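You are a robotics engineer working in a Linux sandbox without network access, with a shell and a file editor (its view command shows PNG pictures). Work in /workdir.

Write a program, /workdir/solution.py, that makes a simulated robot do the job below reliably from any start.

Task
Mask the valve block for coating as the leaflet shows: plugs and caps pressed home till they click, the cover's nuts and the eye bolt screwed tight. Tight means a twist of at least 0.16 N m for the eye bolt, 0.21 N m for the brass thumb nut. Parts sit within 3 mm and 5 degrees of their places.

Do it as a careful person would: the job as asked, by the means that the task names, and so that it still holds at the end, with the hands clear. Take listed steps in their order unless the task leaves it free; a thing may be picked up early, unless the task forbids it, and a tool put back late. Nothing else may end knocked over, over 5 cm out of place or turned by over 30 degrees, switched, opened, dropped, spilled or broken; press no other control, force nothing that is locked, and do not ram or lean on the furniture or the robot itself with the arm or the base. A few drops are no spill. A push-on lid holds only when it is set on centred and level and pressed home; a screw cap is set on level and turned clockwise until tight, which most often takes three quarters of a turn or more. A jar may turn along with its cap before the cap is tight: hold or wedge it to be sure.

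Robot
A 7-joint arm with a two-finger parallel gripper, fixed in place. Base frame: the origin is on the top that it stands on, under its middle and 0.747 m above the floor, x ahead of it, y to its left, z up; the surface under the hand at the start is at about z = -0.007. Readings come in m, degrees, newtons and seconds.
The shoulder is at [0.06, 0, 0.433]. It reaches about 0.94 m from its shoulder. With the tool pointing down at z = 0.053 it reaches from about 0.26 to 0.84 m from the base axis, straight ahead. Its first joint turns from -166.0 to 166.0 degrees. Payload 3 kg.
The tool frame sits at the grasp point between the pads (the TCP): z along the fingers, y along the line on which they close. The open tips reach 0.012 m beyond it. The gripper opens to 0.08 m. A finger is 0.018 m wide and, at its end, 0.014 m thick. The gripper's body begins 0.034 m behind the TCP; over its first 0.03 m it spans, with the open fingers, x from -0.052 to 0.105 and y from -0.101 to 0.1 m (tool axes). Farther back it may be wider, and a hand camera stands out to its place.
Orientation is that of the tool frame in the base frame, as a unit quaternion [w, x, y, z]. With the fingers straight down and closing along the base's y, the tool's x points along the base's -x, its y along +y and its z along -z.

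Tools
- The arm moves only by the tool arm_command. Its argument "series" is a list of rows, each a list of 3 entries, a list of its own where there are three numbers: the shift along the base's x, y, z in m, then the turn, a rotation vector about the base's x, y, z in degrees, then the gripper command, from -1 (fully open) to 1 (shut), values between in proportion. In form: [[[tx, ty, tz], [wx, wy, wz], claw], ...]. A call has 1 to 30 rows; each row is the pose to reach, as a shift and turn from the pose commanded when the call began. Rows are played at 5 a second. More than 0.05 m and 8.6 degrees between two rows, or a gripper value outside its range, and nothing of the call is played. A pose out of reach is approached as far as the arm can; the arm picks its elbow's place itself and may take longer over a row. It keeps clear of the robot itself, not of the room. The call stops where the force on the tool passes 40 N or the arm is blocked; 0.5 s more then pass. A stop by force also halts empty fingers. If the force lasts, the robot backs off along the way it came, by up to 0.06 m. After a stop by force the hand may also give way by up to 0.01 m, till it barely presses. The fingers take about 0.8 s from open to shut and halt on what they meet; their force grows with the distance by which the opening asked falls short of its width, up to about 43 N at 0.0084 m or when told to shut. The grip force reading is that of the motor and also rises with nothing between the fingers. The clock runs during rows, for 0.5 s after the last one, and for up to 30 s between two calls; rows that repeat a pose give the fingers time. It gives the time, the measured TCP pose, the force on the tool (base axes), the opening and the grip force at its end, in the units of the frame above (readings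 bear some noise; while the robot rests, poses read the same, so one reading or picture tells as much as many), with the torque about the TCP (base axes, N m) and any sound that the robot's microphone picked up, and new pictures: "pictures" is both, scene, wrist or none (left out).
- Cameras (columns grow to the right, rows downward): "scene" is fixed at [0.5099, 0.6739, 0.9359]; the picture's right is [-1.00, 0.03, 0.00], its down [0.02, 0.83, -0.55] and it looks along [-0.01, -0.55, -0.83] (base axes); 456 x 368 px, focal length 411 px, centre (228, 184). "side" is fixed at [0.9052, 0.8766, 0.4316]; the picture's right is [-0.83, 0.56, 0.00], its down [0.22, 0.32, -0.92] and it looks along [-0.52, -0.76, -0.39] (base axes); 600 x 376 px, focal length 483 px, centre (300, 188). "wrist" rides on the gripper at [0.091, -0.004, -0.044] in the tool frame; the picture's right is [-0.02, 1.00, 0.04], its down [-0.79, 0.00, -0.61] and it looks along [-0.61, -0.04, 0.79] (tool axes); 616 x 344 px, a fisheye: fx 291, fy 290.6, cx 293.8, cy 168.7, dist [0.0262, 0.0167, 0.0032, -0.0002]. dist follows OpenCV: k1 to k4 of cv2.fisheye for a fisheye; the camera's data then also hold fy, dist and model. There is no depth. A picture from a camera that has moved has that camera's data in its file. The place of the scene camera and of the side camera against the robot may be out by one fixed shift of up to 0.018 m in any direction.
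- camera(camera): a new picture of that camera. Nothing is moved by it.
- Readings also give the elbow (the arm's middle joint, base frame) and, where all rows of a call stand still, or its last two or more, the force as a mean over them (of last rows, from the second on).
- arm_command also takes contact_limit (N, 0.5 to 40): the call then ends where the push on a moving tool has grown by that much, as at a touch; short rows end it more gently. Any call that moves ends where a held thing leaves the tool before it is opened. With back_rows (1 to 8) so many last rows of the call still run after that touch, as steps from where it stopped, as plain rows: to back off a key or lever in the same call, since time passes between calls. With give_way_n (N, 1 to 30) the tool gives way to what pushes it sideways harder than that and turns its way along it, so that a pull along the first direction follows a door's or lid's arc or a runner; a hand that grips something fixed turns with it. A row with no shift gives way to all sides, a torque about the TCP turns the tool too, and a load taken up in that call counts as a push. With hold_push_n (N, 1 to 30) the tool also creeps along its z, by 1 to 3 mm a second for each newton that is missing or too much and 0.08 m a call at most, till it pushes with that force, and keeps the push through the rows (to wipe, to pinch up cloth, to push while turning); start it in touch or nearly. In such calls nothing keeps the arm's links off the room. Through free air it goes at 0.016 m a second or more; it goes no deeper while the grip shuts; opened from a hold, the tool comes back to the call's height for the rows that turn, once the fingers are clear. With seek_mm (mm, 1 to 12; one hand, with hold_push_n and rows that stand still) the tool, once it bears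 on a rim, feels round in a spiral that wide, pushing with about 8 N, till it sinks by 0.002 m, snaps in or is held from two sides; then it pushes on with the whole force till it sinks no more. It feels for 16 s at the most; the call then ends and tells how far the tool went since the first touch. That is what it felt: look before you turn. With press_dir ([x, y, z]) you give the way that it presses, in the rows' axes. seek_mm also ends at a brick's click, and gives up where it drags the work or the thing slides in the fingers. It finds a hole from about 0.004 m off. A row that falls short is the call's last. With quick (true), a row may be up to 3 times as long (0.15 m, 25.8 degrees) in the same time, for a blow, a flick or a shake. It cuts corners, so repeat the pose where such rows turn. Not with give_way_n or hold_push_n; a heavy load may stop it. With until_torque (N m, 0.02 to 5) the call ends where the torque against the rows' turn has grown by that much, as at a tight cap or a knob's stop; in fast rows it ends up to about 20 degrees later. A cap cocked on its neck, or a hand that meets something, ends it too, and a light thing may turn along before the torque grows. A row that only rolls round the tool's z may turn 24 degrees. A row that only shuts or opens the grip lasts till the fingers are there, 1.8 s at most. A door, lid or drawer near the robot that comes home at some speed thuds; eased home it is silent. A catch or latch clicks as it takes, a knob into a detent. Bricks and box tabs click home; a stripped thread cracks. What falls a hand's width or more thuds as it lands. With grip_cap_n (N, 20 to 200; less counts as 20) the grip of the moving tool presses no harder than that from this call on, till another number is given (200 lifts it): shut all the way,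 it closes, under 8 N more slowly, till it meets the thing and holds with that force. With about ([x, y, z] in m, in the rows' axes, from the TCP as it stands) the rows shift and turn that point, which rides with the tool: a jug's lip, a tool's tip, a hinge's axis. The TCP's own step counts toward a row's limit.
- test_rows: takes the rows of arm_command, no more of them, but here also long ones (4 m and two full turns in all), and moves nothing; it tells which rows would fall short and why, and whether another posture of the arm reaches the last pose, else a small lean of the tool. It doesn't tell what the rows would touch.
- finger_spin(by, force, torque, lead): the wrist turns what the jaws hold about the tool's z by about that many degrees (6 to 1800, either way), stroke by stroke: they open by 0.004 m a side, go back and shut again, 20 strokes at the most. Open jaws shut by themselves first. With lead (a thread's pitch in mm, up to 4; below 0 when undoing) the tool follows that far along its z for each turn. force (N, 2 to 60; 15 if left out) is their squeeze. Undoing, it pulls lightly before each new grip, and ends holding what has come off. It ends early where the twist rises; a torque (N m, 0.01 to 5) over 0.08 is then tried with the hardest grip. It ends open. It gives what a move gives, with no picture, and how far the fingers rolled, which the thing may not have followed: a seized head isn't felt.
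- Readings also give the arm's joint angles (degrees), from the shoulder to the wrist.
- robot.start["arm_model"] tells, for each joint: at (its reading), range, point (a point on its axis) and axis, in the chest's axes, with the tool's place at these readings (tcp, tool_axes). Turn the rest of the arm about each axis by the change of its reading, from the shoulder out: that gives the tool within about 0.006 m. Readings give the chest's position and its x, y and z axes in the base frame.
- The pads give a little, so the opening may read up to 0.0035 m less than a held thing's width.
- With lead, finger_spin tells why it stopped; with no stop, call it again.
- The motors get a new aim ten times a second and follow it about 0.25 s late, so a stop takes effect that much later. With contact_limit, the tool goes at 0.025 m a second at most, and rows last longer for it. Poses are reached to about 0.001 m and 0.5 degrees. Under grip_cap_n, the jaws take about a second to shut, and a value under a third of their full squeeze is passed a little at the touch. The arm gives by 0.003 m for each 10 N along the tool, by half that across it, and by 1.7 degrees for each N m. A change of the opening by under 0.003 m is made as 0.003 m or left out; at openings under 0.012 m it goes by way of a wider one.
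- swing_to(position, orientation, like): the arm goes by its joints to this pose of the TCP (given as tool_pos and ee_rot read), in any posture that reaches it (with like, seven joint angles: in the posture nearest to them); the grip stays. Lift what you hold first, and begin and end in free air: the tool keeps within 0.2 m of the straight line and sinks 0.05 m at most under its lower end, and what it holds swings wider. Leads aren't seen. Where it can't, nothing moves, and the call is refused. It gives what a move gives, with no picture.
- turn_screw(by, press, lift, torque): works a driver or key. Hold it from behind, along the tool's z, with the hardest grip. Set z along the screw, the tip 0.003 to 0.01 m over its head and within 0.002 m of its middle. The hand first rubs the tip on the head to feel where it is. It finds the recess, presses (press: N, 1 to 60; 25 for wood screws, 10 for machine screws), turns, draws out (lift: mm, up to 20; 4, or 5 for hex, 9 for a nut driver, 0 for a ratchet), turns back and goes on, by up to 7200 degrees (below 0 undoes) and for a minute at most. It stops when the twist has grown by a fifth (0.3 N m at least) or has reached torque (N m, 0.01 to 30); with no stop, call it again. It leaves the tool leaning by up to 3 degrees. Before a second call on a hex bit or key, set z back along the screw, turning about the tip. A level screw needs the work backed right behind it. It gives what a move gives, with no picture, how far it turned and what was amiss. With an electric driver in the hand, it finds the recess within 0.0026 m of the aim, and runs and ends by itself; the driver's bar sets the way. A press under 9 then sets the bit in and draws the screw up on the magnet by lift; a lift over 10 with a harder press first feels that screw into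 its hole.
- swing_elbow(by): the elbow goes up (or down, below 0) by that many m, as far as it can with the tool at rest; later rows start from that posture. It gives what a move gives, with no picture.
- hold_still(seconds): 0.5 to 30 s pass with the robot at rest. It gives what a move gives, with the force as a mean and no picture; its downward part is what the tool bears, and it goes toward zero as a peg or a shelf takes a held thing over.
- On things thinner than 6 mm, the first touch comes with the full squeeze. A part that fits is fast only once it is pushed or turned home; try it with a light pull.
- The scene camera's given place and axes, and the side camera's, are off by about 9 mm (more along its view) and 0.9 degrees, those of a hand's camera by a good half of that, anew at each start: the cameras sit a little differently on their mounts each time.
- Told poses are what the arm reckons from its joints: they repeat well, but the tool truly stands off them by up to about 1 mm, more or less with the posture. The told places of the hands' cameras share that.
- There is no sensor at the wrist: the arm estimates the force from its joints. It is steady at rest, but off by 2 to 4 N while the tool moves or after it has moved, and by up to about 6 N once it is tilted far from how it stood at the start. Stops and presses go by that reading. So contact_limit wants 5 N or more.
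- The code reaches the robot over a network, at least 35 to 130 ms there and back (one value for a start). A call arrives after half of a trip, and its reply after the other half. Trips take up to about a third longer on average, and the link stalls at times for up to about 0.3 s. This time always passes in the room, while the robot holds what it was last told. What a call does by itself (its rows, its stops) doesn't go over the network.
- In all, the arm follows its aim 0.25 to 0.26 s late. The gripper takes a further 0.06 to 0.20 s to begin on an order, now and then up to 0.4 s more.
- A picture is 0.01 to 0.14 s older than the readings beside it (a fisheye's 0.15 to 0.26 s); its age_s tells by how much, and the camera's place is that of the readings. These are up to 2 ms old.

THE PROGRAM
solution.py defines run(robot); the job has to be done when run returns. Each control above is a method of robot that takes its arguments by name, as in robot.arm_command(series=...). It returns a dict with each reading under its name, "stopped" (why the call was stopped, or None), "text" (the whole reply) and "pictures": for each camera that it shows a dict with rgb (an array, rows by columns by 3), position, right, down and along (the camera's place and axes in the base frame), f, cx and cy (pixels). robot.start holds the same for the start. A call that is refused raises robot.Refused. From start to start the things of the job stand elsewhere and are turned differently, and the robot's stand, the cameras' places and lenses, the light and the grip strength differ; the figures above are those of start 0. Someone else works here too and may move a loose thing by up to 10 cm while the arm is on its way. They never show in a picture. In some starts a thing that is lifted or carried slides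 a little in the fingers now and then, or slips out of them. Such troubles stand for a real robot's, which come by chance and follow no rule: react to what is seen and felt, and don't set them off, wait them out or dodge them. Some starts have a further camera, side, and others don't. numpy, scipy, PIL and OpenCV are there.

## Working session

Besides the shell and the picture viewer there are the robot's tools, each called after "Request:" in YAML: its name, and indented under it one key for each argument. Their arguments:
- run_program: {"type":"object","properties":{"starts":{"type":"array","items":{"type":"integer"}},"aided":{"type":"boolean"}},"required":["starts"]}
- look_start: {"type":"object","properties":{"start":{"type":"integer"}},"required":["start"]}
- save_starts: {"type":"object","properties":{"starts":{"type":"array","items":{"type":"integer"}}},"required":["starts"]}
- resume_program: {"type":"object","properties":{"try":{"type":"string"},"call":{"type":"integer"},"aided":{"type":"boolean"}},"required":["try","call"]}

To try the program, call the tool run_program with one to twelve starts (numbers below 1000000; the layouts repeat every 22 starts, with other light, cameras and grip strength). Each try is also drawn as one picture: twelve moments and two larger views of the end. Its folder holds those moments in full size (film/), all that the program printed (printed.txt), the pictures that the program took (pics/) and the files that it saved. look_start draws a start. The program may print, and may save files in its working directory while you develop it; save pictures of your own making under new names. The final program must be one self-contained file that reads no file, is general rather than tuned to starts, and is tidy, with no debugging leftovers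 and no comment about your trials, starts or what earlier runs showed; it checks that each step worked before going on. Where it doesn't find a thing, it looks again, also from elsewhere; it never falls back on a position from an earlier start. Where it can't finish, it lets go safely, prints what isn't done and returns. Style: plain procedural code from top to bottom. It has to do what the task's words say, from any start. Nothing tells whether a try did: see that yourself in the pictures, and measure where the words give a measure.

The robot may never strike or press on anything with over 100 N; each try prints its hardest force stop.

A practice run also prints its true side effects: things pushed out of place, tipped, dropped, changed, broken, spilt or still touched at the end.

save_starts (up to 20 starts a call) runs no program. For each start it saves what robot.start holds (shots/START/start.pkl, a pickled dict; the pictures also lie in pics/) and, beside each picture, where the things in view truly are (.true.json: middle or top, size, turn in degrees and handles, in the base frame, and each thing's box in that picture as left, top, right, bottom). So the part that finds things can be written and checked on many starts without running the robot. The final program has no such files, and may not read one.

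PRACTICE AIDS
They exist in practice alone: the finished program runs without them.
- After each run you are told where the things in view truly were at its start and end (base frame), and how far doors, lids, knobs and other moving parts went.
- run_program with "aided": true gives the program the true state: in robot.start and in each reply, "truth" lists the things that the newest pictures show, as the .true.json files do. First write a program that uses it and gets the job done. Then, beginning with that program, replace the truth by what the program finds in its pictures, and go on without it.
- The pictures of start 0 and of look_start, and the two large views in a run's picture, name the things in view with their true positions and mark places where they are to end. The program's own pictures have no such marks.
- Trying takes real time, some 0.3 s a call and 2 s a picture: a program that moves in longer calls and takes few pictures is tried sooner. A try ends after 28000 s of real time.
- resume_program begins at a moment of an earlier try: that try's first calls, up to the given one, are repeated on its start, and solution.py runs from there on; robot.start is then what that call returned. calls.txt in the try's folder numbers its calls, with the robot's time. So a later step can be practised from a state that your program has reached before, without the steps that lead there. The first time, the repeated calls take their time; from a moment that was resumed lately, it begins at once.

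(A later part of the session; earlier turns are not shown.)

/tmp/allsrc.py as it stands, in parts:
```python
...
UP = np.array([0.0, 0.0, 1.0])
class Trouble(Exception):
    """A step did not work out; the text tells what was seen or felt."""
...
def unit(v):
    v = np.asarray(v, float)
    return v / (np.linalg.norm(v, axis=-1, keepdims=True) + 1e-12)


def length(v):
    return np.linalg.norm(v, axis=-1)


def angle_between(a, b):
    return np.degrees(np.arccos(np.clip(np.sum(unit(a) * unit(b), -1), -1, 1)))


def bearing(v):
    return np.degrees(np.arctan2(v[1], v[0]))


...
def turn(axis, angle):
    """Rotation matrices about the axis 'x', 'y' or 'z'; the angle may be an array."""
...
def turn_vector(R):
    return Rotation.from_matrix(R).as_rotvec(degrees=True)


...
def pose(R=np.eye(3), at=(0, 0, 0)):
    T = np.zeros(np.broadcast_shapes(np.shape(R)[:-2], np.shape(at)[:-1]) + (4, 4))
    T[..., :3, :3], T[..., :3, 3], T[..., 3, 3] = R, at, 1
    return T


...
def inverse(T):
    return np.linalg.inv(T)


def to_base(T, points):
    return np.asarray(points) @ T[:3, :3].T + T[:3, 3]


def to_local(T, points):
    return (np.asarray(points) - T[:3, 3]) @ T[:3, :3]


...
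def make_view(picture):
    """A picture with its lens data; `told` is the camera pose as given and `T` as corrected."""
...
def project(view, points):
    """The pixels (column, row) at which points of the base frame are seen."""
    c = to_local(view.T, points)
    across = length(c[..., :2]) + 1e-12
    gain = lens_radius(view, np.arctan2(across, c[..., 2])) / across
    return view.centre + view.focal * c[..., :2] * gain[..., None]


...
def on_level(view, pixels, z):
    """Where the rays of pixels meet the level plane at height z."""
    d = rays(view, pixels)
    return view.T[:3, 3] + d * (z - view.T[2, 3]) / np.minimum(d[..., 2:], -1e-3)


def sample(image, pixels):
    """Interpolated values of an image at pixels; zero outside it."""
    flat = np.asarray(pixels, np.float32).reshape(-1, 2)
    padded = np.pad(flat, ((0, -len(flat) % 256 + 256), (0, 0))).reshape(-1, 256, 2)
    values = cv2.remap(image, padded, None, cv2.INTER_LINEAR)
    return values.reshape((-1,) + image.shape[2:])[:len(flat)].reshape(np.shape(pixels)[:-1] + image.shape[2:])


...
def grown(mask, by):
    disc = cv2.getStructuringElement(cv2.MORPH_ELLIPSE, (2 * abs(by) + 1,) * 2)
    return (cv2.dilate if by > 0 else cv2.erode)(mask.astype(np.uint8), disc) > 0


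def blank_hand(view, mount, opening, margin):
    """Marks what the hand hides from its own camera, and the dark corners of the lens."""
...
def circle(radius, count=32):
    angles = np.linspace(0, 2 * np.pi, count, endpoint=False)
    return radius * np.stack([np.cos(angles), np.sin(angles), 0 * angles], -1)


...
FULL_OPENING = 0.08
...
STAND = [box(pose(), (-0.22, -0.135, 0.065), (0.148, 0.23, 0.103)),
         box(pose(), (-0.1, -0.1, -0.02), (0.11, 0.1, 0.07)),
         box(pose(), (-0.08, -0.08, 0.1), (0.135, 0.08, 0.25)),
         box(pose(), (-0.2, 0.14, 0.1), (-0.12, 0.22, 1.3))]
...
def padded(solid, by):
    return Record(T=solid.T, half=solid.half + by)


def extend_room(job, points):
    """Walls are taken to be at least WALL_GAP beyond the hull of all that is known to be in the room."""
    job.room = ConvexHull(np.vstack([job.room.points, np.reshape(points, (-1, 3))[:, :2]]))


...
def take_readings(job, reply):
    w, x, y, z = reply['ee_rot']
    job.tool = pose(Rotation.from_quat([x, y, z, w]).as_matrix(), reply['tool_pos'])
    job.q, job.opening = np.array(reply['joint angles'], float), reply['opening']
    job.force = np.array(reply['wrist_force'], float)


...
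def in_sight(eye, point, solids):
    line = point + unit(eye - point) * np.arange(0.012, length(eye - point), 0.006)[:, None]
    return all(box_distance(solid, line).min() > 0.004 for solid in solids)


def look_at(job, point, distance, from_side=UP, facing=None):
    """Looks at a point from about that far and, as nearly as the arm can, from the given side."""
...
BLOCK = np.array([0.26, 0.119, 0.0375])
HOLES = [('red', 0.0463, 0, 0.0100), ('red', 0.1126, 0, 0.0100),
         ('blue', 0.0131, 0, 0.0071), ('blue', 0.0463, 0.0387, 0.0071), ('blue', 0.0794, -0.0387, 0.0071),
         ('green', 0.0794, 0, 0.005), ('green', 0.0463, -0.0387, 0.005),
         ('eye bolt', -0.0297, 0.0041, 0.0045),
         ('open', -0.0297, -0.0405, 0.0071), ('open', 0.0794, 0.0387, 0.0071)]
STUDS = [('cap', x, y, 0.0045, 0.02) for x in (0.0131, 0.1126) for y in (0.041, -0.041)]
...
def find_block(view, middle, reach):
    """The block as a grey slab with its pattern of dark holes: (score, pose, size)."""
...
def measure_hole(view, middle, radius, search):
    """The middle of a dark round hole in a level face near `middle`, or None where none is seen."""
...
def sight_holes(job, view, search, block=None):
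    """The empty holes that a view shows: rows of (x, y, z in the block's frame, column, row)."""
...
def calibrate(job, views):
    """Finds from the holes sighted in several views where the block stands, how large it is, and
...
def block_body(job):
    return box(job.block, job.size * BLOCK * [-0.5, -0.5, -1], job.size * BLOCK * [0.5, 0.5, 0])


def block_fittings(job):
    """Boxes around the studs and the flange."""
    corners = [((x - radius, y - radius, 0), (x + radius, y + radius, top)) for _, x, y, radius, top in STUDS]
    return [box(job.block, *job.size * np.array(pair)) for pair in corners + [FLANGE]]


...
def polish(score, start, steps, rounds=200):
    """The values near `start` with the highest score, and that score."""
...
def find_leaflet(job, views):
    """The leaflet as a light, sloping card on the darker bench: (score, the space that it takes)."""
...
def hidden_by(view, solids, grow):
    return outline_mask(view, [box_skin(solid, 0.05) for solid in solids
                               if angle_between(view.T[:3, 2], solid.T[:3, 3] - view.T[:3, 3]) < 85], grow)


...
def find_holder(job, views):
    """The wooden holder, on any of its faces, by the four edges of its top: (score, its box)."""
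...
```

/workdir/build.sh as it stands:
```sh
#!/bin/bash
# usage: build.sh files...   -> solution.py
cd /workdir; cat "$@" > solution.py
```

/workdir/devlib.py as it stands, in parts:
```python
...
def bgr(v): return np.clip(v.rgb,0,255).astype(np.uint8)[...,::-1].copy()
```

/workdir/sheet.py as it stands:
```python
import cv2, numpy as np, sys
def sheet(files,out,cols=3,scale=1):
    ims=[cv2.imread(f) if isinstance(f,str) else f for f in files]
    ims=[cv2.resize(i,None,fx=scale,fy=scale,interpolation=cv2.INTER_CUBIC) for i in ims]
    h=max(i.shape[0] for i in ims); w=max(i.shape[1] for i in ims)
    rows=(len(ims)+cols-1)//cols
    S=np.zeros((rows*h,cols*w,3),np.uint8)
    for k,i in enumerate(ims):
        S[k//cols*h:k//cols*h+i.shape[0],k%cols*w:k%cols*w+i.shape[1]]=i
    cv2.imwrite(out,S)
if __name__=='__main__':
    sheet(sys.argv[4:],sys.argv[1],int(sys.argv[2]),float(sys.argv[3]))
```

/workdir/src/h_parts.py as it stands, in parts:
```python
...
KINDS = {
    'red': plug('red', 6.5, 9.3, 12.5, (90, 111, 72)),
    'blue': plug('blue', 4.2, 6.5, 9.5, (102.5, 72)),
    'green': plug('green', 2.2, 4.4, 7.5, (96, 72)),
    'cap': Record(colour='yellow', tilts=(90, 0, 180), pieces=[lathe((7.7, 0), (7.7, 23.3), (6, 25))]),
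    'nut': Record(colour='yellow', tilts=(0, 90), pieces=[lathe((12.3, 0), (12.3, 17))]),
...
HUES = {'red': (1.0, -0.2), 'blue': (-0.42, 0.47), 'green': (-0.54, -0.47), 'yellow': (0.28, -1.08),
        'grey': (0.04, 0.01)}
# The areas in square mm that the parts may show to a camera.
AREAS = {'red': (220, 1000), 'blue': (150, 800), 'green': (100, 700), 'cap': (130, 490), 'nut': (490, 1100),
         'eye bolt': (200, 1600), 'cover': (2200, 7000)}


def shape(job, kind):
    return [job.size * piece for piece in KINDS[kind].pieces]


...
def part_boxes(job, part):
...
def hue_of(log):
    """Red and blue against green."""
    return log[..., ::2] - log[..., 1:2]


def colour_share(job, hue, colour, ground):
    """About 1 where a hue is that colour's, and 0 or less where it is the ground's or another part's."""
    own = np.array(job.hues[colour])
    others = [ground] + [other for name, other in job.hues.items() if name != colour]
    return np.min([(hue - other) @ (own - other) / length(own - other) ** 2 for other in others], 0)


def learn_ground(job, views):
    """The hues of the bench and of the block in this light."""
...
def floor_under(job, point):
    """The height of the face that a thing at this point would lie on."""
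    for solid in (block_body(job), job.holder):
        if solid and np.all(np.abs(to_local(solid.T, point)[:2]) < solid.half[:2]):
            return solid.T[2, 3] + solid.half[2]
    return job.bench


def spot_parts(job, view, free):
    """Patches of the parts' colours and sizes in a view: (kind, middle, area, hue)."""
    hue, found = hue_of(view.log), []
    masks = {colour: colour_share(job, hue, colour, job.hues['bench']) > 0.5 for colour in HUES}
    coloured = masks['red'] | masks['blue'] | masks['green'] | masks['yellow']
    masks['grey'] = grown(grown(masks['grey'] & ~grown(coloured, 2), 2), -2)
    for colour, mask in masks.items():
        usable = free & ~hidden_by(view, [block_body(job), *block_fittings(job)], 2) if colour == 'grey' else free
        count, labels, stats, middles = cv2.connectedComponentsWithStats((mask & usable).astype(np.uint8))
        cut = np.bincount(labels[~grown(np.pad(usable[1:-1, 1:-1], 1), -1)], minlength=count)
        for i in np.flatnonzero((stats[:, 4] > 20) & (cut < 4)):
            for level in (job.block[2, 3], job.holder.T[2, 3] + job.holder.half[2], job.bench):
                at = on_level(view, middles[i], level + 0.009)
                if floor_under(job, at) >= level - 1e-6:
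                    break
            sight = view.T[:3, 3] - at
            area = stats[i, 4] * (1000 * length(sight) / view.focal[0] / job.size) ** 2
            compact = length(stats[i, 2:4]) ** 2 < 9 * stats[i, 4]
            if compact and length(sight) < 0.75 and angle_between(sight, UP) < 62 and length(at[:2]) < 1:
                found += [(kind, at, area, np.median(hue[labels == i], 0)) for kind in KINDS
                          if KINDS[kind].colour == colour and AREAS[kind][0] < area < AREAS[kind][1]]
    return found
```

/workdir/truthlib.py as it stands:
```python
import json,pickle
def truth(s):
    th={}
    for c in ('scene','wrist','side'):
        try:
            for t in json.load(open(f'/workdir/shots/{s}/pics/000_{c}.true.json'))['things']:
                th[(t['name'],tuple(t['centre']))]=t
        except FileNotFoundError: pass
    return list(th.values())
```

```bash
cd /workdir && python - <<'E'
s=open('src/h_parts.py').read()
s=s.replace('''AREAS = {'red': (220, 1000), 'blue': (150, 800), 'green': (100, 700), 'cap': (130, 490), 'nut': (490, 1100),
         'eye bolt': (200, 1600), 'cover': (2200, 7000)}''','''AREAS = {'red': (280, 1400), 'blue': (120, 900), 'green': (110, 900), 'cap': (130, 1300),
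         'eye bolt': (300, 1600), 'cover': (2200, 6500)}''')
s=s.replace("# The areas in square mm that the parts may show to a camera.","# The areas in square mm that the parts may show to a camera. From afar, a nut passes for a cap.")
s=s[:s.index("def spot_parts")]+'''def spot_parts(job, view, free):
    """Patches of the parts' colours and sizes in a view: (kind, middle, hue)."""
    hue, found = hue_of(view.log), []
    masks = {colour: colour_share(job, hue, colour, job.hues['bench']) > 0.5 for colour in HUES}
    coloured = masks['red'] | masks['blue'] | masks['green'] | masks['yellow']
    masks['grey'] = grown(grown(masks['grey'] & ~grown(coloured, 2), 2), -2)
    on_block = hidden_by(view, [block_body(job), *block_fittings(job)], 2)
    ground = (length(hue - job.hues['bench']) < 0.17) | on_block | hidden_by(view, [job.holder], 2)
    inner = grown(np.pad(free[1:-1, 1:-1], 1), -1)
    for colour, mask in masks.items():
        mask = mask & free & ~on_block if colour == 'grey' else mask & free
        count, labels, stats, middles = cv2.connectedComponentsWithStats(mask.astype(np.uint8))
        cut = np.bincount(labels[~inner], minlength=count)
        compact = length(stats[:, 2:4]) ** 2 < 9 * stats[:, 4]
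        for i in np.flatnonzero((stats[:, 4] > 20) & (cut < 4) & compact):
            for level in (job.block[2, 3], job.holder.T[2, 3] + job.holder.half[2], job.bench):
                at = on_level(view, middles[i], level + 0.01)
                if floor_under(job, at) >= level - 1e-6:
                    break
            area = stats[i, 4] * (1000 * length(view.T[:3, 3] - at) / view.focal[0] / job.size) ** 2
            kinds = [kind for kind, (least, most) in AREAS.items()
                     if KINDS[kind].colour == colour and least < area < most]
            if kinds and well_seen(view, at):
                around = sample(np.float32(np.dstack([ground & free, free])), project(view, at + SURROUND))
                if around[:, 0].sum() > 0.6 * around[:, 1].sum():
                    found.append((kinds[0], at, np.median(hue[labels == i], 0)))
    return found


def well_seen(view, point):
    sight = view.T[:3, 3] - point
    return length(sight) < 0.72 and angle_between(sight, UP) < 58 and length(point[:2]) < 1.02


def update_parts(job, view):
    """Notes where a view shows loose parts, and forgets those that it shows to be gone."""
    fitted = [solid for part in job.parts if part.seat or part is job.held for solid in part_boxes(job, part)]
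    free = (view.free > 0.5) & ~hidden_by(view, [job.leaflet, *STAND[:3]] + [padded(b, 0.002) for b in fitted], 3)
    unseen = [part for part in job.parts if not part.seat and part is not job.held]
    for kind, at, hue in spot_parts(job, view, free):
        alike = [part for part in unseen if length((part.at - at)[:2]) < 0.022
                 and (part.kind == kind or (part.kind, kind) == ('nut', 'cap'))]
        if alike:
            part = min(alike, key=lambda other: length(other.at - at))
            unseen = [other for other in unseen if other is not part]
            if part.T is None or length((part.at - at)[:2]) > 0.012:
                part.at, part.T = (part.at + at) / 2, None
            part.trust = min(part.trust + 1, 4)
        else:
            job.parts.append(Record(kind=kind, at=at, T=None, hue=hue, trust=1, seat=None, failures=0))
    screens = [block_body(job), job.holder]
    for part in unseen:
        reach = 0.06 if part.kind == 'cover' else 0.03
        whole = sample(np.float32(free), project(view, part.at + circle(reach, 12))).min() > 0.99
        if whole and well_seen(view, part.at) and in_sight(view.T[:3, 3], part.at, screens):
            part.trust -= 1
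    job.parts = [part for part in job.parts if part.trust > 0]


'''
s=s.replace("\n\ndef shape(job","SURROUND = np.vstack([circle(0.06), circle(0.08)])\n\n\ndef shape(job",1)
open('src/h_parts.py','w').write(s)
E
cat > src/j_survey.py <<'E'
# ---------------------------------------------------------------- getting to know the bench

def new_job(robot):
    start = robot.start
    job = Record(robot=robot, limits=np.array(start['arm_model']['range'], float), claw=-1.0,
                 camera_fix=pose(), calibrated=False, bench=-0.005, size=1.0, hues=dict(HUES),
                 block=None, leaflet=None, holder=None, parts=[], filled=set(), held=None, in_hand=None)
    take_readings(job, start)
    job.mount = inverse(job.tool) @ make_view(start['pictures']['wrist']).told
    scene = make_view(start['pictures']['scene'])
    job.middle = turn('z', bearing(on_level(scene, scene.centre, job.bench))) @ [0.45, 0, job.bench]
    job.room = ConvexHull(np.vstack([circle(0.14), circle(0.1) + job.middle, circle(0.1) + job.tool[:3, 3]])[:, :2])
    return job


def locate_block(job):
    """Looks over the bench from high up until the block is seen."""
    best = 0.35
    for side, far in ((0, 1), (25, 1.1), (-25, 1.1), (0, 1.4), (55, 1), (-55, 1)):
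        spot = turn('z', side) @ job.middle * [far, far, 1]
        score, block, size = find_block(look_at(job, spot, 0.48), spot + UP * BLOCK[2], 0.42)
        if score > best:
            best, job.block, job.size = score, block, size
        if best > 0.7:
            break
    if job.block is None:
        raise Trouble('the valve block is not to be seen')
    job.middle = to_base(job.block, (0, -0.08, 0))
    extend_room(job, to_base(job.block, circle(1) * [0.22, 0.2, 0] + [0, -0.08, 0]))


def overview(job, x, y, side=(0, 0, 1), distance=0.46):
    """A look from high up at a place on the bench, given in the block's frame."""
    return look_at(job, to_base(job.block, (x, y, -BLOCK[2])), distance, job.block[:3, :3] @ side)


def measure_block(job, views):
    """Looks closely at the block from several sides, to fix its place and the camera's seat."""
    views = list(views)
    facing = bearing(job.block[:3, 3])
    for turned, side in ((75, (0, 0, 1)), (60, (0.4, 0.5, 1)), (0, (0.7, 0, 1)), (0, (-0.4, 0, 1)),
                         (-60, (0.4, -0.5, 1)), (-75, (0, 0, 1))):
        view = look_at(job, to_base(job.block, (0.03, 0, 0)), 0.19, turn('z', facing) @ side, facing + turned)
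        view.holes = sight_holes(job, view, 0.008)
        views.append(view)
        calibrate(job, views)
    for view in views:
        view.holes = sight_holes(job, view, 0.002)
    if calibrate(job, views) > 0.6 or sum(len(view.holes) for view in views[-6:]) < 20:
        raise Trouble('the holes of the block do not fit its pattern')
    job.calibrated = True
    return views


def survey(job):
    """Finds the block, the leaflet, the holder and the parts."""
    locate_block(job)
    views = [overview(job, *place) for place in (
        (-0.3, -0.08), (-0.12, 0.12, (0, -0.35, 1)), (0, -0.12), (0.12, 0.12, (0, -0.35, 1)),
        (0.33, 0.03), (0.25, -0.15))]
    for view in views:
        score, block, _ = find_block(view, job.block[:3, 3], 0.2)
        same = score > 0.3 and length((block - job.block)[:3, 3]) < 0.04
        view.holes = sight_holes(job, view, 0.008, block) if same else np.zeros((0, 5))
    calibrate(job, views)
    for x in (-0.25, 0.25, 0):
        score, leaflet = find_leaflet(job, views)
        if score > 0.33:
            break
        views.append(overview(job, x, 0.2, (0, -0.5, 1), 0.55))
    else:
        raise Trouble('the leaflet is not to be seen')
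    job.leaflet = leaflet
    for place in ((0.25, -0.05, (-0.3, -0.3, 1)), (0, -0.2), (-0.25, -0.1)):
        score, job.holder = find_holder(job, views)
        if score > 0.45:
            break
        views.append(overview(job, *place))
    views = measure_block(job, views)
    job.holder = find_holder(job, views[:-6])[1]
    learn_ground(job, views)
    for view in views:
        blank_hand(view, job.mount @ job.camera_fix, FULL_OPENING, 8)
        update_parts(job, view)
    extend_room(job, [part.at for part in job.parts if part.trust > 1])
    return views


E
cat > m2.py <<'E'
import pickle,time
def slim(v): return dict(rgb=v.rgb.astype(np.uint8),told=v.told,T=v.T,focal=v.focal,centre=v.centre,fisheye=v.fisheye,free=v.free>0.5)
def run(robot):
    job=new_job(robot); t=time.time()
    views=survey(job)
    print('survey',round(time.time()-t),[(p.kind,p.trust) for p in job.parts if p.trust<3],len(job.parts),[len(v.holes) for v in views])
    close=[]
    for k,p in enumerate(sorted(job.parts,key=lambda p:bearing(p.at))):
        if p.trust<2: continue
        try:
            a=look_at(job,p.at,.14 if p.kind!='cover' else .19)
            b=look_at(job,p.at,.14 if p.kind!='cover' else .19,turn('z',bearing(job.tool[:,0]))@[.7,0,1])
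            close.append((p,slim(a),slim(b)))
        except Trouble as e: print(p.kind,p.at,e)
    job.robot=None
    pickle.dump((job,[slim(v) for v in views],close),open('log.pkl','wb'))
    print('all',round(time.time()-t))
E
./build.sh src/*.py m2.py; python -c "import solution"
```

```text
(no output)
```

Request:
run_program:
  starts: [0,2]

```text
start 0: the program ran to its end; ended at 170 s after 157 calls; force stops 0; side effects: none; picture: runs/008_start0/film.png
truly, at the start (base frame, m): flange cover middle [0.372, 0.278, -0.001], turned -148.0 degrees; red masking plug middle [0.263, 0.058, 0.006], turned -105.0 degrees; red masking plug middle [0.301, 0.184, 0.006], turned -90.0 degrees; blue masking plug middle [0.396, -0.001, 0.002], turned -71.0 degrees; blue masking plug middle [0.535, -0.034, 0.002], turned 147.0 degrees; blue masking plug middle [0.257, -0.032, 0.002], turned 137.0 degrees; green masking plug middle [0.401, -0.2, 0.001], turned -160.0 degrees; green masking plug middle [0.237, -0.189, 0.0], turned -33.0 degrees; yellow stud cap middle [0.352, -0.276, 0.001], turned -134.0 degrees; yellow stud cap middle [0.814, 0.333, 0.001], turned 55.0 degrees; yellow stud cap middle [0.497, 0.243, 0.001], turned 54.0 degrees; yellow stud cap middle [0.478, 0.362, 0.001], turned 35.0 degrees; brass thumb nut middle [0.381, 0.076, 0.002], turned 30.0 degrees; brass thumb nut middle [0.197, -0.25, 0.002], turned 51.0 degrees; eye bolt middle [0.473, -0.091, 0.001], turned 8.0 degrees; valve block middle [0.551, 0.147, 0.027], turned -120.0 degrees
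truly, at the end (base frame, m): flange cover middle [0.372, 0.278, -0.001], turned -148.0 degrees; red masking plug middle [0.263, 0.058, 0.006], turned -105.0 degrees; red masking plug middle [0.301, 0.184, 0.006], turned -90.0 degrees; blue masking plug middle [0.396, -0.001, 0.002], turned -71.0 degrees; blue masking plug middle [0.535, -0.034, 0.002], turned 147.0 degrees; blue masking plug middle [0.257, -0.032, 0.002], turned 137.0 degrees; green masking plug middle [0.469, -0.195, 0.001], turned -100.0 degrees; yellow stud cap middle [0.352, -0.276, 0.001], turned -134.0 degrees; yellow stud cap middle [0.814, 0.333, 0.001], turned 55.0 degrees; yellow stud cap middle [0.497, 0.243, 0.001], turned 54.0 degrees; yellow stud cap middle [0.478, 0.362, 0.001], turned 35.0 degrees; brass thumb nut middle [0.381, 0.076, 0.002], turned 30.0 degrees; brass thumb nut middle [0.197, -0.25, 0.002], turned 51.0 degrees; eye bolt middle [0.473, -0.091, 0.001], turned 8.0 degrees; valve block middle [0.551, 0.147, 0.027], turned -120.0 degrees
survey 27 [('blue', 2), ('cover', 1)] 15 [0, 10, 8, 10, 3, 3, 10, 10, 10, 10, 8, 9]
all 84

start 2: the program ran to its end; ended at 152 s after 138 calls; force stops 0; side effects: none; picture: runs/008_start2/film.png
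truly, at the start (base frame, m): flange cover middle [0.287, -0.007, -0.002], turned -30.0 degrees; red masking plug middle [0.498, -0.478, 0.004], turned 132.0 degrees; red masking plug middle [0.53, -0.553, 0.004], turned 13.0 degrees; blue masking plug middle [0.641, -0.575, 0.0], turned 6.0 degrees; blue masking plug middle [0.695, -0.403, 0.0], turned 25.0 degrees; blue masking plug middle [0.619, -0.388, 0.0], turned 139.0 degrees; green masking plug middle [0.4, -0.329, -0.001], turned -42.0 degrees; green masking plug middle [0.542, -0.618, -0.001], turned 135.0 degrees; yellow stud cap middle [0.266, -0.196, -0.001], turned -102.0 degrees; yellow stud cap middle [0.289, -0.341, -0.001], turned 68.0 degrees; yellow stud cap middle [0.138, -0.178, -0.001], turned 80.0 degrees; yellow stud cap middle [0.595, -0.573, -0.001], turned -80.0 degrees; brass thumb nut middle [0.296, -0.232, 0.0], turned 151.0 degrees; brass thumb nut middle [0.657, -0.508, 0.0], turned -144.0 degrees; eye bolt middle [0.317, -0.42, -0.001], turned -30.0 degrees; valve block middle [0.448, -0.197, 0.026], turned -37.0 degrees
truly, at the end (base frame, m): flange cover middle [0.287, -0.007, -0.002], turned -30.0 degrees; red masking plug middle [0.498, -0.478, 0.004], turned 132.0 degrees; red masking plug middle [0.53, -0.553, 0.004], turned 13.0 degrees; blue masking plug middle [0.641, -0.575, 0.0], turned 6.0 degrees; blue masking plug middle [0.695, -0.403, 0.0], turned 25.0 degrees; green masking plug middle [0.4, -0.329, -0.001], turned -42.0 degrees; green masking plug middle [0.542, -0.618, -0.001], turned 135.0 degrees; yellow stud cap middle [0.266, -0.196, -0.001], turned -102.0 degrees; yellow stud cap middle [0.289, -0.341, -0.001], turned 68.0 degrees; yellow stud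 cap middle [0.138, -0.178, -0.001], turned 80.0 degrees; yellow stud cap middle [0.595, -0.573, -0.001], turned -80.0 degrees; brass thumb nut middle [0.296, -0.232, 0.0], turned 151.0 degrees; brass thumb nut middle [0.657, -0.508, 0.0], turned -144.0 degrees; eye bolt middle [0.317, -0.42, -0.001], turned -30.0 degrees; valve block middle [0.448, -0.197, 0.026], turned -37.0 degrees; leaflet middle [0.694, -0.078, 0.134], turned -47.0 degrees
survey 26 [('cap', 1)] 15 [9, 4, 9, 9, 5, 5, 10, 10, 10, 9, 10, 9]
all 77
```

```bash
cd /workdir && cat >> devlib.py <<'E'
def fat(d):
    v=Record(**d); v.rgb=v.rgb.astype(np.float32); v.log=np.log(cv2.GaussianBlur(v.rgb,(0,0),.6)+8); v.free=v.free.astype(np.float32); return v
def loadrun(d):
    job,views,close=pickle.load(open(d+'/log.pkl','rb'))
    return job,[fat(v) for v in views],[(p,fat(a),fat(b)) for p,a,b in close]
E
cat > t5.py <<'E'
from devlib import *
ims=[]
for d in sorted(glob.glob('runs/008_*')):
    j,vs,close=loadrun(d)
    print(d,j.block[:3,3],j.size,j.bench,turn_vector(j.camera_fix[:3,:3]),j.camera_fix[:3,3])
    for n,(k,x,y,r) in enumerate(HOLES):
        M=[measure_hole(v,to_base(j.block,j.size*np.array([x,y,0])),j.size*r,.002) for v in vs[-6:]]
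        M=np.array([to_local(j.block,m)[:2]/j.size for m in M if m is not None])*1000
        print(k,M.mean(0).round(2),M.std(0).round(2),end='|')
    print()
    for k,x,y,r,top in STUDS:
      for v in vs[-6:]:
        base=to_base(j.block,j.size*np.array([x,y,0]))
        c=project(v,base+UP*top/2); im=cv2.resize(cv2.getRectSubPix(bgr(v),(48,48),tuple(c)),None,fx=3,fy=3,interpolation=cv2.INTER_CUBIC)
        for z in (0,top):
            P=(project(v,base+j.size*(circle(r,8)+UP*z))-c+24)*3-.5
            for p in P: cv2.circle(im,tuple(np.round(p).astype(int).tolist()),1,(0,255,0),-1)
        ims.append(im)
sheet(ims,'v/a.png',12)
E
python t5.py
```

```text
runs/008_start0 [0.5502 0.1462 0.0312] 0.991727652363802 -0.005992978329001485 [-0.2434  0.352  -0.8147] [ 0.0017  0.0005 -0.0096]
red [46.26  0.1 ] [0.11 0.2 ]|red [112.44  -0.08] [0.18 0.17]|blue [13.34  0.18] [0.21 0.18]|blue [46.46 38.92] [0.16 0.22]|blue [ 79.24 -38.91] [0.22 0.17]|green [79.38  0.03] [0.2  0.16]|green [ 46.24 -38.79] [0.16 0.15]|eye bolt [-29.61   4.11] [0.16 0.16]|open [-29.67 -40.61] [0.11 0.13]|open [79.43 38.8 ] [0.19 0.16]|
runs/008_start2 [ 0.4481 -0.1971  0.03  ] 1.002591074542687 -0.007567318696563036 [ 0.1384  0.3071 -0.0235] [-0.0021 -0.0036 -0.0024]
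red [46.32  0.13] [0.06 0.07]|red [112.5   -0.03] [0.15 0.06]|blue [13.22  0.07] [0.05 0.03]|blue [46.44 38.94] [0.09 0.12]|blue [ 79.26 -38.92] [0.06 0.05]|green [79.36 -0.06] [0.1  0.09]|green [ 46.18 -38.89] [0.02 0.06]|eye bolt [-29.56   4.  ] [0.06 0.11]|open [-29.59 -40.67] [0.05 0.07]|open [79.43 38.83] [0.05 0.09]|
```

View /workdir/v/a.png

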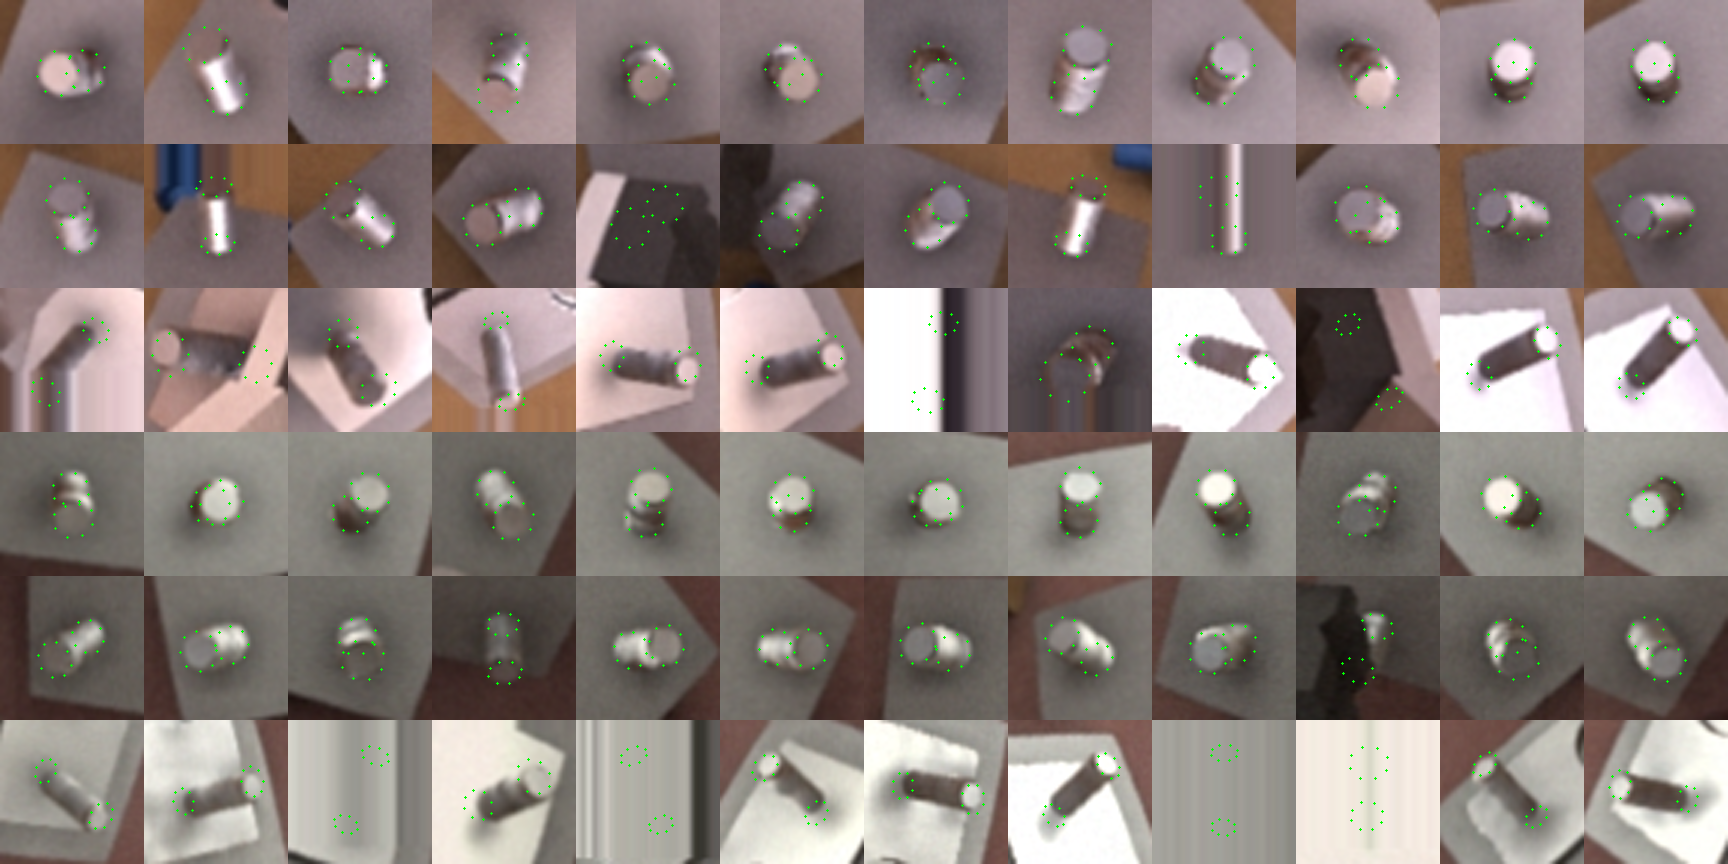

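Request:
run_program:
  starts: [31,38,45,35,42,55]

```text
start 31: the program crashed; ended at 3 s after 3 calls; force stops 0; side effects: none; picture: runs/009_start31/film.png
truly, at the start (base frame, m): flange cover middle [0.031, 0.327, 0.003], turned -58.0 degrees; red masking plug middle [0.351, 0.025, 0.009], turned 173.0 degrees; red masking plug middle [0.829, 0.062, 0.009], turned -55.0 degrees; blue masking plug middle [0.731, -0.007, 0.006], turned -92.0 degrees; blue masking plug middle [0.643, 0.242, 0.006], turned -43.0 degrees; blue masking plug middle [0.54, 0.022, 0.006], turned 58.0 degrees; green masking plug middle [0.641, -0.022, 0.004], turned -152.0 degrees; green masking plug middle [0.478, 0.091, 0.004], turned 141.0 degrees; yellow stud cap middle [0.27, 0.087, 0.004], turned -136.0 degrees; yellow stud cap middle [0.199, 0.199, 0.004], turned 88.0 degrees; yellow stud cap middle [0.553, -0.082, 0.004], turned -48.0 degrees; yellow stud cap middle [0.198, 0.299, 0.004], turned 22.0 degrees; brass thumb nut middle [0.85, 0.218, 0.005], turned -16.0 degrees; brass thumb nut middle [0.788, 0.027, 0.005], turned 41.0 degrees; eye bolt middle [0.609, 0.103, 0.004], turned -143.0 degrees; leaflet middle [0.371, 0.484, 0.13], turned -23.0 degrees
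truly, at the end (base frame, m): flange cover middle [0.031, 0.327, 0.003], turned -58.0 degrees; red masking plug middle [0.351, 0.025, 0.009], turned 173.0 degrees; red masking plug middle [0.829, 0.062, 0.009], turned -55.0 degrees; blue masking plug middle [0.731, -0.007, 0.006], turned -92.0 degrees; blue masking plug middle [0.643, 0.242, 0.006], turned -43.0 degrees; blue masking plug middle [0.54, 0.022, 0.006], turned 58.0 degrees; green masking plug middle [0.641, -0.022, 0.004], turned -152.0 degrees; green masking plug middle [0.478, 0.091, 0.004], turned 141.0 degrees; yellow stud cap middle [0.27, 0.087, 0.004], turned -136.0 degrees; yellow stud cap middle [0.199, 0.199, 0.004], turned 88.0 degrees; yellow stud cap middle [0.553, -0.082, 0.004], turned -48.0 degrees; yellow stud cap middle [0.198, 0.299, 0.004], turned 22.0 degrees; brass thumb nut middle [0.85, 0.218, 0.005], turned -16.0 degrees; brass thumb nut middle [0.788, 0.027, 0.005], turned 41.0 degrees; eye bolt middle [0.609, 0.103, 0.004], turned -143.0 degrees; valve block middle [0.368, 0.246, 0.03], turned -3.0 degrees
Traceback (most recent call last):
  File "solution.py", line 1029, in run
    views=survey(job)
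  File "solution.py", line 994, in survey
    views = [overview(job, *place) for place in (
             ~~~~~~~~^^^^^^^^^^^^^
  File "solution.py", line 970, in overview
    return look_at(job, to_base(job.block, (x, y, -BLOCK[2])), distance, job.block[:3, :3] @ side)
  File "solution.py", line 555, in look_at
    raise Trouble('there is no place to look from')
<run_path>.Trouble: there is no place to look from

start 38: the program crashed; ended at 3 s after 3 calls; force stops 0; side effects: none; picture: runs/009_start38/film.png
truly, at the start (base frame, m): flange cover middle [0.465, 0.032, 0.004], turned 141.0 degrees; red masking plug middle [0.359, 0.184, 0.01], turned -84.0 degrees; red masking plug middle [0.455, 0.588, 0.01], turned 7.0 degrees; blue masking plug middle [0.557, 0.561, 0.006], turned -125.0 degrees; blue masking plug middle [0.397, 0.206, 0.006], turned -8.0 degrees; blue masking plug middle [0.338, 0.244, 0.006], turned 80.0 degrees; green masking plug middle [0.222, 0.423, 0.005], turned -143.0 degrees; green masking plug middle [0.378, 0.543, 0.005], turned 150.0 degrees; yellow stud cap middle [0.226, 0.049, 0.005], turned -90.0 degrees; yellow stud cap middle [0.576, 0.247, 0.005], turned 15.0 degrees; yellow stud cap middle [0.447, 0.237, 0.005], turned -162.0 degrees; yellow stud cap middle [0.568, 0.357, 0.005], turned 165.0 degrees; brass thumb nut middle [0.333, 0.007, 0.006], turned -94.0 degrees; brass thumb nut middle [0.519, 0.184, 0.006], turned 110.0 degrees; eye bolt middle [0.469, 0.339, 0.005], turned 12.0 degrees; valve block middle [0.225, 0.284, 0.032], turned 43.0 degrees
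truly, at the end (base frame, m): flange cover middle [0.465, 0.032, 0.004], turned 141.0 degrees; red masking plug middle [0.359, 0.184, 0.01], turned -84.0 degrees; red masking plug middle [0.455, 0.588, 0.01], turned 7.0 degrees; blue masking plug middle [0.557, 0.561, 0.006], turned -125.0 degrees; blue masking plug middle [0.397, 0.206, 0.006], turned -8.0 degrees; blue masking plug middle [0.338, 0.244, 0.006], turned 80.0 degrees; green masking plug middle [0.222, 0.423, 0.005], turned -143.0 degrees; green masking plug middle [0.378, 0.543, 0.005], turned 150.0 degrees; yellow stud cap middle [0.226, 0.049, 0.005], turned -90.0 degrees; yellow stud cap middle [0.576, 0.247, 0.005], turned 15.0 degrees; yellow stud cap middle [0.447, 0.237, 0.005], turned -162.0 degrees; yellow stud cap middle [0.568, 0.357, 0.005], turned 165.0 degrees; brass thumb nut middle [0.333, 0.007, 0.006], turned -94.0 degrees; brass thumb nut middle [0.519, 0.184, 0.006], turned 110.0 degrees; eye bolt middle [0.469, 0.339, 0.005], turned 12.0 degrees; plug holder middle [0.458, 0.452, 0.044], turned 16.0 degrees
Traceback (most recent call last):
  File "solution.py", line 1029, in run
    views=survey(job)
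  File "solution.py", line 994, in survey
    views = [overview(job, *place) for place in (
             ~~~~~~~~^^^^^^^^^^^^^
  File "solution.py", line 970, in overview
    return look_at(job, to_base(job.block, (x, y, -BLOCK[2])), distance, job.block[:3, :3] @ side)
  File "solution.py", line 555, in look_at
    raise Trouble('there is no place to look from')
<run_path>.Trouble: there is no place to look from

start 45: the program ran to its end; ended at 193 s after 161 calls; force stops 0; side effects: none; picture: runs/009_start45/film.png
truly, at the start (base frame, m): flange cover middle [0.098, 0.496, 0.006], turned 69.0 degrees; red masking plug middle [0.751, 0.274, 0.012], turned -57.0 degrees; red masking plug middle [0.482, 0.154, 0.012], turned 90.0 degrees; blue masking plug middle [0.787, 0.069, 0.008], turned 148.0 degrees; blue masking plug middle [0.604, 0.096, 0.009], turned 27.0 degrees; blue masking plug middle [0.547, 0.062, 0.008], turned -37.0 degrees; green masking plug middle [0.749, 0.067, 0.007], turned -20.0 degrees; green masking plug middle [0.528, 0.13, 0.007], turned -70.0 degrees; yellow stud cap middle [0.32, 0.029, 0.007], turned -126.0 degrees; yellow stud cap middle [0.724, 0.107, 0.007], turned 46.0 degrees; yellow stud cap middle [0.471, 0.058, 0.007], turned 127.0 degrees; yellow stud cap middle [0.065, 0.264, 0.007], turned -101.0 degrees; brass thumb nut middle [0.296, 0.185, 0.008], turned 160.0 degrees; brass thumb nut middle [-0.007, 0.277, 0.008], turned -9.0 degrees; eye bolt middle [0.693, 0.321, 0.007], turned -177.0 degrees; plug holder middle [0.649, 0.221, 0.01], turned -20.0 degrees
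truly, at the end (base frame, m): flange cover middle [0.098, 0.496, 0.006], turned 69.0 degrees; red masking plug middle [0.751, 0.274, 0.012], turned -57.0 degrees; red masking plug middle [0.482, 0.154, 0.012], turned 90.0 degrees; blue masking plug middle [0.787, 0.069, 0.008], turned 148.0 degrees; blue masking plug middle [0.604, 0.096, 0.009], turned 27.0 degrees; blue masking plug middle [0.547, 0.062, 0.008], turned -37.0 degrees; green masking plug middle [0.749, 0.067, 0.007], turned -20.0 degrees; green masking plug middle [0.528, 0.13, 0.007], turned -70.0 degrees; yellow stud cap middle [0.32, 0.029, 0.007], turned -126.0 degrees; yellow stud cap middle [0.724, 0.107, 0.007], turned 46.0 degrees; yellow stud cap middle [0.471, 0.058, 0.007], turned 127.0 degrees; yellow stud cap middle [0.065, 0.264, 0.007], turned -101.0 degrees; brass thumb nut middle [0.296, 0.185, 0.008], turned 160.0 degrees; brass thumb nut middle [-0.007, 0.277, 0.008], turned -9.0 degrees; eye bolt middle [0.693, 0.321, 0.007], turned -177.0 degrees; valve block middle [0.329, 0.31, 0.035], turned 5.0 degrees
survey 31 [('cap', 2), ('cover', 1)] 15 [8, 9, 8, 9, 6, 2, 9, 10, 10, 10, 9, 7]
all 96

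start 35: the program ran to its end; ended at 157 s after 131 calls; force stops 0; side effects: none; picture: runs/009_start35/film.png
truly, at the start (base frame, m): flange cover middle [0.62, 0.447, 0.004], turned -50.0 degrees; red masking plug middle [0.068, 0.486, 0.01], turned 170.0 degrees; red masking plug middle [0.224, 0.498, 0.01], turned -166.0 degrees; blue masking plug middle [-0.01, 0.429, 0.006], turned 87.0 degrees; blue masking plug middle [-0.01, 0.255, 0.006], turned -111.0 degrees; blue masking plug middle [0.343, 0.466, 0.006], turned -164.0 degrees; green masking plug middle [0.12, 0.415, 0.005], turned -58.0 degrees; green masking plug middle [0.084, 0.385, 0.005], turned 171.0 degrees; yellow stud cap middle [0.749, 0.351, 0.005], turned 114.0 degrees; yellow stud cap middle [0.679, 0.267, 0.005], turned 35.0 degrees; yellow stud cap middle [0.273, 0.384, 0.005], turned -94.0 degrees; yellow stud cap middle [0.46, 0.405, 0.005], turned -149.0 degrees; brass thumb nut middle [0.041, 0.384, 0.006], turned -144.0 degrees; brass thumb nut middle [0.288, 0.434, 0.006], turned -60.0 degrees; eye bolt middle [0.189, 0.189, 0.005], turned 119.0 degrees; plug holder middle [0.124, 0.297, 0.008], turned -141.0 degrees
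truly, at the end (base frame, m): flange cover middle [0.62, 0.447, 0.004], turned -50.0 degrees; red masking plug middle [0.068, 0.486, 0.01], turned 170.0 degrees; red masking plug middle [0.224, 0.498, 0.01], turned -166.0 degrees; blue masking plug middle [-0.01, 0.429, 0.006], turned 87.0 degrees; blue masking plug middle [-0.01, 0.255, 0.006], turned -111.0 degrees; blue masking plug middle [0.343, 0.466, 0.006], turned -164.0 degrees; green masking plug middle [0.12, 0.415, 0.005], turned -58.0 degrees; green masking plug middle [0.084, 0.385, 0.005], turned 171.0 degrees; yellow stud cap middle [0.749, 0.351, 0.005], turned 114.0 degrees; yellow stud cap middle [0.679, 0.267, 0.005], turned 35.0 degrees; yellow stud cap middle [0.273, 0.384, 0.005], turned -94.0 degrees; yellow stud cap middle [0.46, 0.405, 0.005], turned -149.0 degrees; brass thumb nut middle [0.041, 0.384, 0.006], turned -144.0 degrees; brass thumb nut middle [0.288, 0.434, 0.006], turned -60.0 degrees; eye bolt middle [0.189, 0.189, 0.005], turned 119.0 degrees; plug holder middle [0.124, 0.297, 0.008], turned -141.0 degrees
survey 31 [('cap', 2), ('cover', 1), ('red', 2)] 15 [0, 10, 9, 9, 0, 3, 9, 10, 10, 9, 10, 10]
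all 80

start 42: the program ran to its end; ended at 183 s after 146 calls; force stops 0; side effects: none; picture: runs/009_start42/film.png
truly, at the start (base frame, m): flange cover middle [0.486, 0.608, 0.001], turned -77.0 degrees; red masking plug middle [0.226, 0.235, 0.007], turned 74.0 degrees; red masking plug middle [0.286, 0.244, 0.007], turned 37.0 degrees; blue masking plug middle [0.56, 0.467, 0.004], turned 32.0 degrees; blue masking plug middle [0.313, 0.485, 0.004], turned 52.0 degrees; blue masking plug middle [0.015, 0.438, 0.004], turned -128.0 degrees; green masking plug middle [0.373, 0.521, 0.002], turned -159.0 degrees; green masking plug middle [0.463, 0.497, 0.002], turned -14.0 degrees; yellow stud cap middle [0.237, 0.539, 0.002], turned -53.0 degrees; yellow stud cap middle [0.703, 0.508, 0.002], turned 175.0 degrees; yellow stud cap middle [0.545, 0.562, 0.002], turned -122.0 degrees; yellow stud cap middle [0.194, 0.167, 0.002], turned 82.0 degrees; brass thumb nut middle [0.057, 0.404, 0.003], turned -14.0 degrees; brass thumb nut middle [0.05, 0.271, 0.003], turned -178.0 degrees; eye bolt middle [0.293, 0.414, 0.002], turned -168.0 degrees; plug holder middle [0.179, 0.38, 0.039], turned -123.0 degrees
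truly, at the end (base frame, m): flange cover middle [0.486, 0.608, 0.001], turned -77.0 degrees; red masking plug middle [0.226, 0.235, 0.007], turned 74.0 degrees; red masking plug middle [0.286, 0.244, 0.007], turned 37.0 degrees; blue masking plug middle [0.56, 0.467, 0.004], turned 32.0 degrees; blue masking plug middle [0.313, 0.485, 0.004], turned 52.0 degrees; blue masking plug middle [0.015, 0.438, 0.004], turned -128.0 degrees; green masking plug middle [0.373, 0.521, 0.002], turned -159.0 degrees; green masking plug middle [0.463, 0.497, 0.002], turned -14.0 degrees; yellow stud cap middle [0.237, 0.539, 0.002], turned -53.0 degrees; yellow stud cap middle [0.703, 0.508, 0.002], turned 175.0 degrees; yellow stud cap middle [0.545, 0.562, 0.002], turned -122.0 degrees; yellow stud cap middle [0.194, 0.167, 0.002], turned 82.0 degrees; brass thumb nut middle [0.057, 0.404, 0.003], turned -14.0 degrees; brass thumb nut middle [0.05, 0.271, 0.003], turned -178.0 degrees; eye bolt middle [0.293, 0.414, 0.002], turned -168.0 degrees; plug holder middle [0.179, 0.38, 0.039], turned -123.0 degrees
survey 32 [('cover', 2)] 15 [5, 7, 8, 7, 1, 3, 7, 7, 9, 8, 10, 9]
cap [0.1962339  0.16882398 0.00619123] a swing ended short: the arm was blocked (forearm on something outside); the commanded pose is now the measured one
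all 91

start 55: the program ran to its end; ended at 173 s after 141 calls; force stops 0; side effects: none; picture: runs/009_start55/film.png
truly, at the start (base frame, m): flange cover middle [-0.006, 0.559, 0.002], turned -80.0 degrees; red masking plug middle [0.495, 0.121, 0.008], turned -167.0 degrees; red masking plug middle [0.407, 0.068, 0.008], turned -111.0 degrees; blue masking plug middle [0.808, 0.205, 0.005], turned 39.0 degrees; blue masking plug middle [0.604, 0.21, 0.005], turned 26.0 degrees; blue masking plug middle [0.848, 0.018, 0.005], turned -44.0 degrees; green masking plug middle [0.66, 0.222, 0.003], turned 77.0 degrees; green masking plug middle [0.595, -0.011, 0.003], turned -34.0 degrees; yellow stud cap middle [0.847, 0.178, 0.004], turned 147.0 degrees; yellow stud cap middle [0.359, 0.117, 0.004], turned 0.0 degrees; yellow stud cap middle [0.414, 0.322, 0.004], turned -17.0 degrees; yellow stud cap middle [0.731, 0.338, 0.004], turned 9.0 degrees; brass thumb nut middle [0.596, 0.057, 0.005], turned 127.0 degrees; brass thumb nut middle [0.206, 0.279, 0.005], turned 19.0 degrees; eye bolt middle [0.74, -0.042, 0.004], turned 122.0 degrees; valve block middle [0.431, 0.232, 0.029], turned -12.0 degrees
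truly, at the end (base frame, m): flange cover middle [-0.006, 0.559, 0.002], turned -80.0 degrees; red masking plug middle [0.495, 0.121, 0.008], turned -167.0 degrees; red masking plug middle [0.407, 0.068, 0.008], turned -111.0 degrees; blue masking plug middle [0.808, 0.205, 0.005], turned 39.0 degrees; blue masking plug middle [0.604, 0.21, 0.005], turned 26.0 degrees; blue masking plug middle [0.848, 0.018, 0.005], turned -44.0 degrees; green masking plug middle [0.66, 0.222, 0.003], turned 77.0 degrees; green masking plug middle [0.595, -0.011, 0.003], turned -34.0 degrees; yellow stud cap middle [0.847, 0.178, 0.004], turned 147.0 degrees; yellow stud cap middle [0.359, 0.117, 0.004], turned 0.0 degrees; yellow stud cap middle [0.414, 0.322, 0.004], turned -17.0 degrees; yellow stud cap middle [0.731, 0.338, 0.004], turned 9.0 degrees; brass thumb nut middle [0.596, 0.057, 0.005], turned 127.0 degrees; brass thumb nut middle [0.206, 0.279, 0.005], turned 19.0 degrees; eye bolt middle [0.74, -0.042, 0.004], turned 122.0 degrees; valve block middle [0.431, 0.232, 0.029], turned -12.0 degrees
survey 28 [('cover', 1)] 15 [4, 10, 10, 10, 3, 9, 10, 10, 10, 10, 9, 9]
all 85
```

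```bash
cd /workdir && cat > t5.py <<'E'
from devlib import *
R=[]
H=[]
for d in sorted(glob.glob('runs/00[89]_*')):
    if not os.path.exists(d+'/log.pkl'): continue
    j,vs,close=loadrun(d); R.append((j,vs[-6:]))
    print(d,j.block[:3,3],round(j.size,4),round(j.bench,4))
    h=[]
    for n,(k,x,y,r) in enumerate(HOLES):
        M=[measure_hole(v,to_base(j.block,j.size*np.array([x,y,0])),j.size*r,.002) for v in vs[-6:]]
        h.append(np.mean([to_local(j.block,m)[:2]/j.size for m in M if m is not None],0)*1000)
    H.append(h)
print(np.mean(H,0).round(2).tolist(),np.std(H,0).max(1))
def edge(j,vs,P,N):
    t=0
    for v in vs:
        a=project(v,to_base(j.block,j.size*(P+N*.0004))); b=project(v,to_base(j.block,j.size*(P-N*.0004)))
        if sample(v.free,a).min()<.99: continue
        t+=np.tanh(np.abs(sample(v.log,a)-sample(v.log,b)).mean(-1)/.2).mean()
    return t
for k,x,y,r,top in STUDS:
    f=lambda p,RR:sum(edge(j,vs,p[:3]+circle(p[3]),circle(1)) for j,vs in RR)
    p,s=polish(lambda p:f(p,R),[x,y,top,r],[.0005]*4,300)
    ps=np.array([polish(lambda p:f(p,[rr]),p,[.0003]*4,200)[0] for rr in R])
    print(k,p*1000,ps.std(0)*1000)
t=np.linspace(-.9,.9,12)[:,None]
def rect(p):
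    x0,x1,y0,y1,z=p; c=np.array([(x0+x1)/2,(y0+y1)/2,z]); a=np.array([(x1-x0)/2,0,0]); b=np.array([0,(y1-y0)/2,0])
    return [(c+a+t*b,unit(a)),(c-a+t*b,unit(a)),(c+b+t*a,unit(b)),(c-b+t*a,unit(b))]
for p0 in ([-.12,-.076,-.05,.05,.004],[-.13,.13,-.0595,.0595,0]):
    p=p0
    for _ in range(2): p,s=polish(lambda p:sum(edge(j,vs,P,N) for j,vs in R for P,N in rect(p)),p,[.001]*5,200)
    print(p*1000)
E
python t5.py
```

```text
runs/008_start0 [0.5502 0.1462 0.0312] 0.9917 -0.006
runs/008_start2 [ 0.4481 -0.1971  0.03  ] 1.0026 -0.0076
runs/009_start35 [0.4185 0.2575 0.035 ] 0.9737 -0.0016
runs/009_start42 [0.465  0.3081 0.0321] 0.9585 -0.0038
runs/009_start45 [0.3291 0.3103 0.0397] 1.0528 0.0003
runs/009_start55 [0.4312 0.2314 0.0333] 0.9483 -0.0022
[[46.28, 0.1], [112.45, -0.03], [13.24, 0.11], [46.37, 38.92], [79.26, -38.9], [79.35, 0.0], [46.2, -38.84], [-29.56, 4.06], [-29.63, -40.62], [79.4, 38.82]] [0.0405 0.0526 0.0495 0.0611 0.0386 0.052  0.0618 0.0703 0.0535 0.0369]
cap [13.2653 40.9928 19.4638  3.907 ] [0.0959 0.1749 0.4883 0.1124]
cap [ 13.2071 -40.5597  19.9058   3.8978] [0.0982 0.069  0.3623 0.0822]
cap [112.2938  40.652   19.6793   4.088 ] [0.1766 0.1613 0.1254 0.182 ]
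cap [112.1434 -41.1171  19.5517   4.1213] [0.132  0.2463 0.3311 0.0997]
nut [-97.7981  35.4825  29.8568   2.8015] [0.2337 0.1436 0.2759 0.0388]
nut [-97.5708 -34.5095  30.291    2.8577] [0.0894 0.0834 0.172  0.0698]
[-118.7126  -75.3592  -48.1912   48.8887    3.865 ]
[-130.7563  130.4919  -59.6387   60.144     0.619 ]
```

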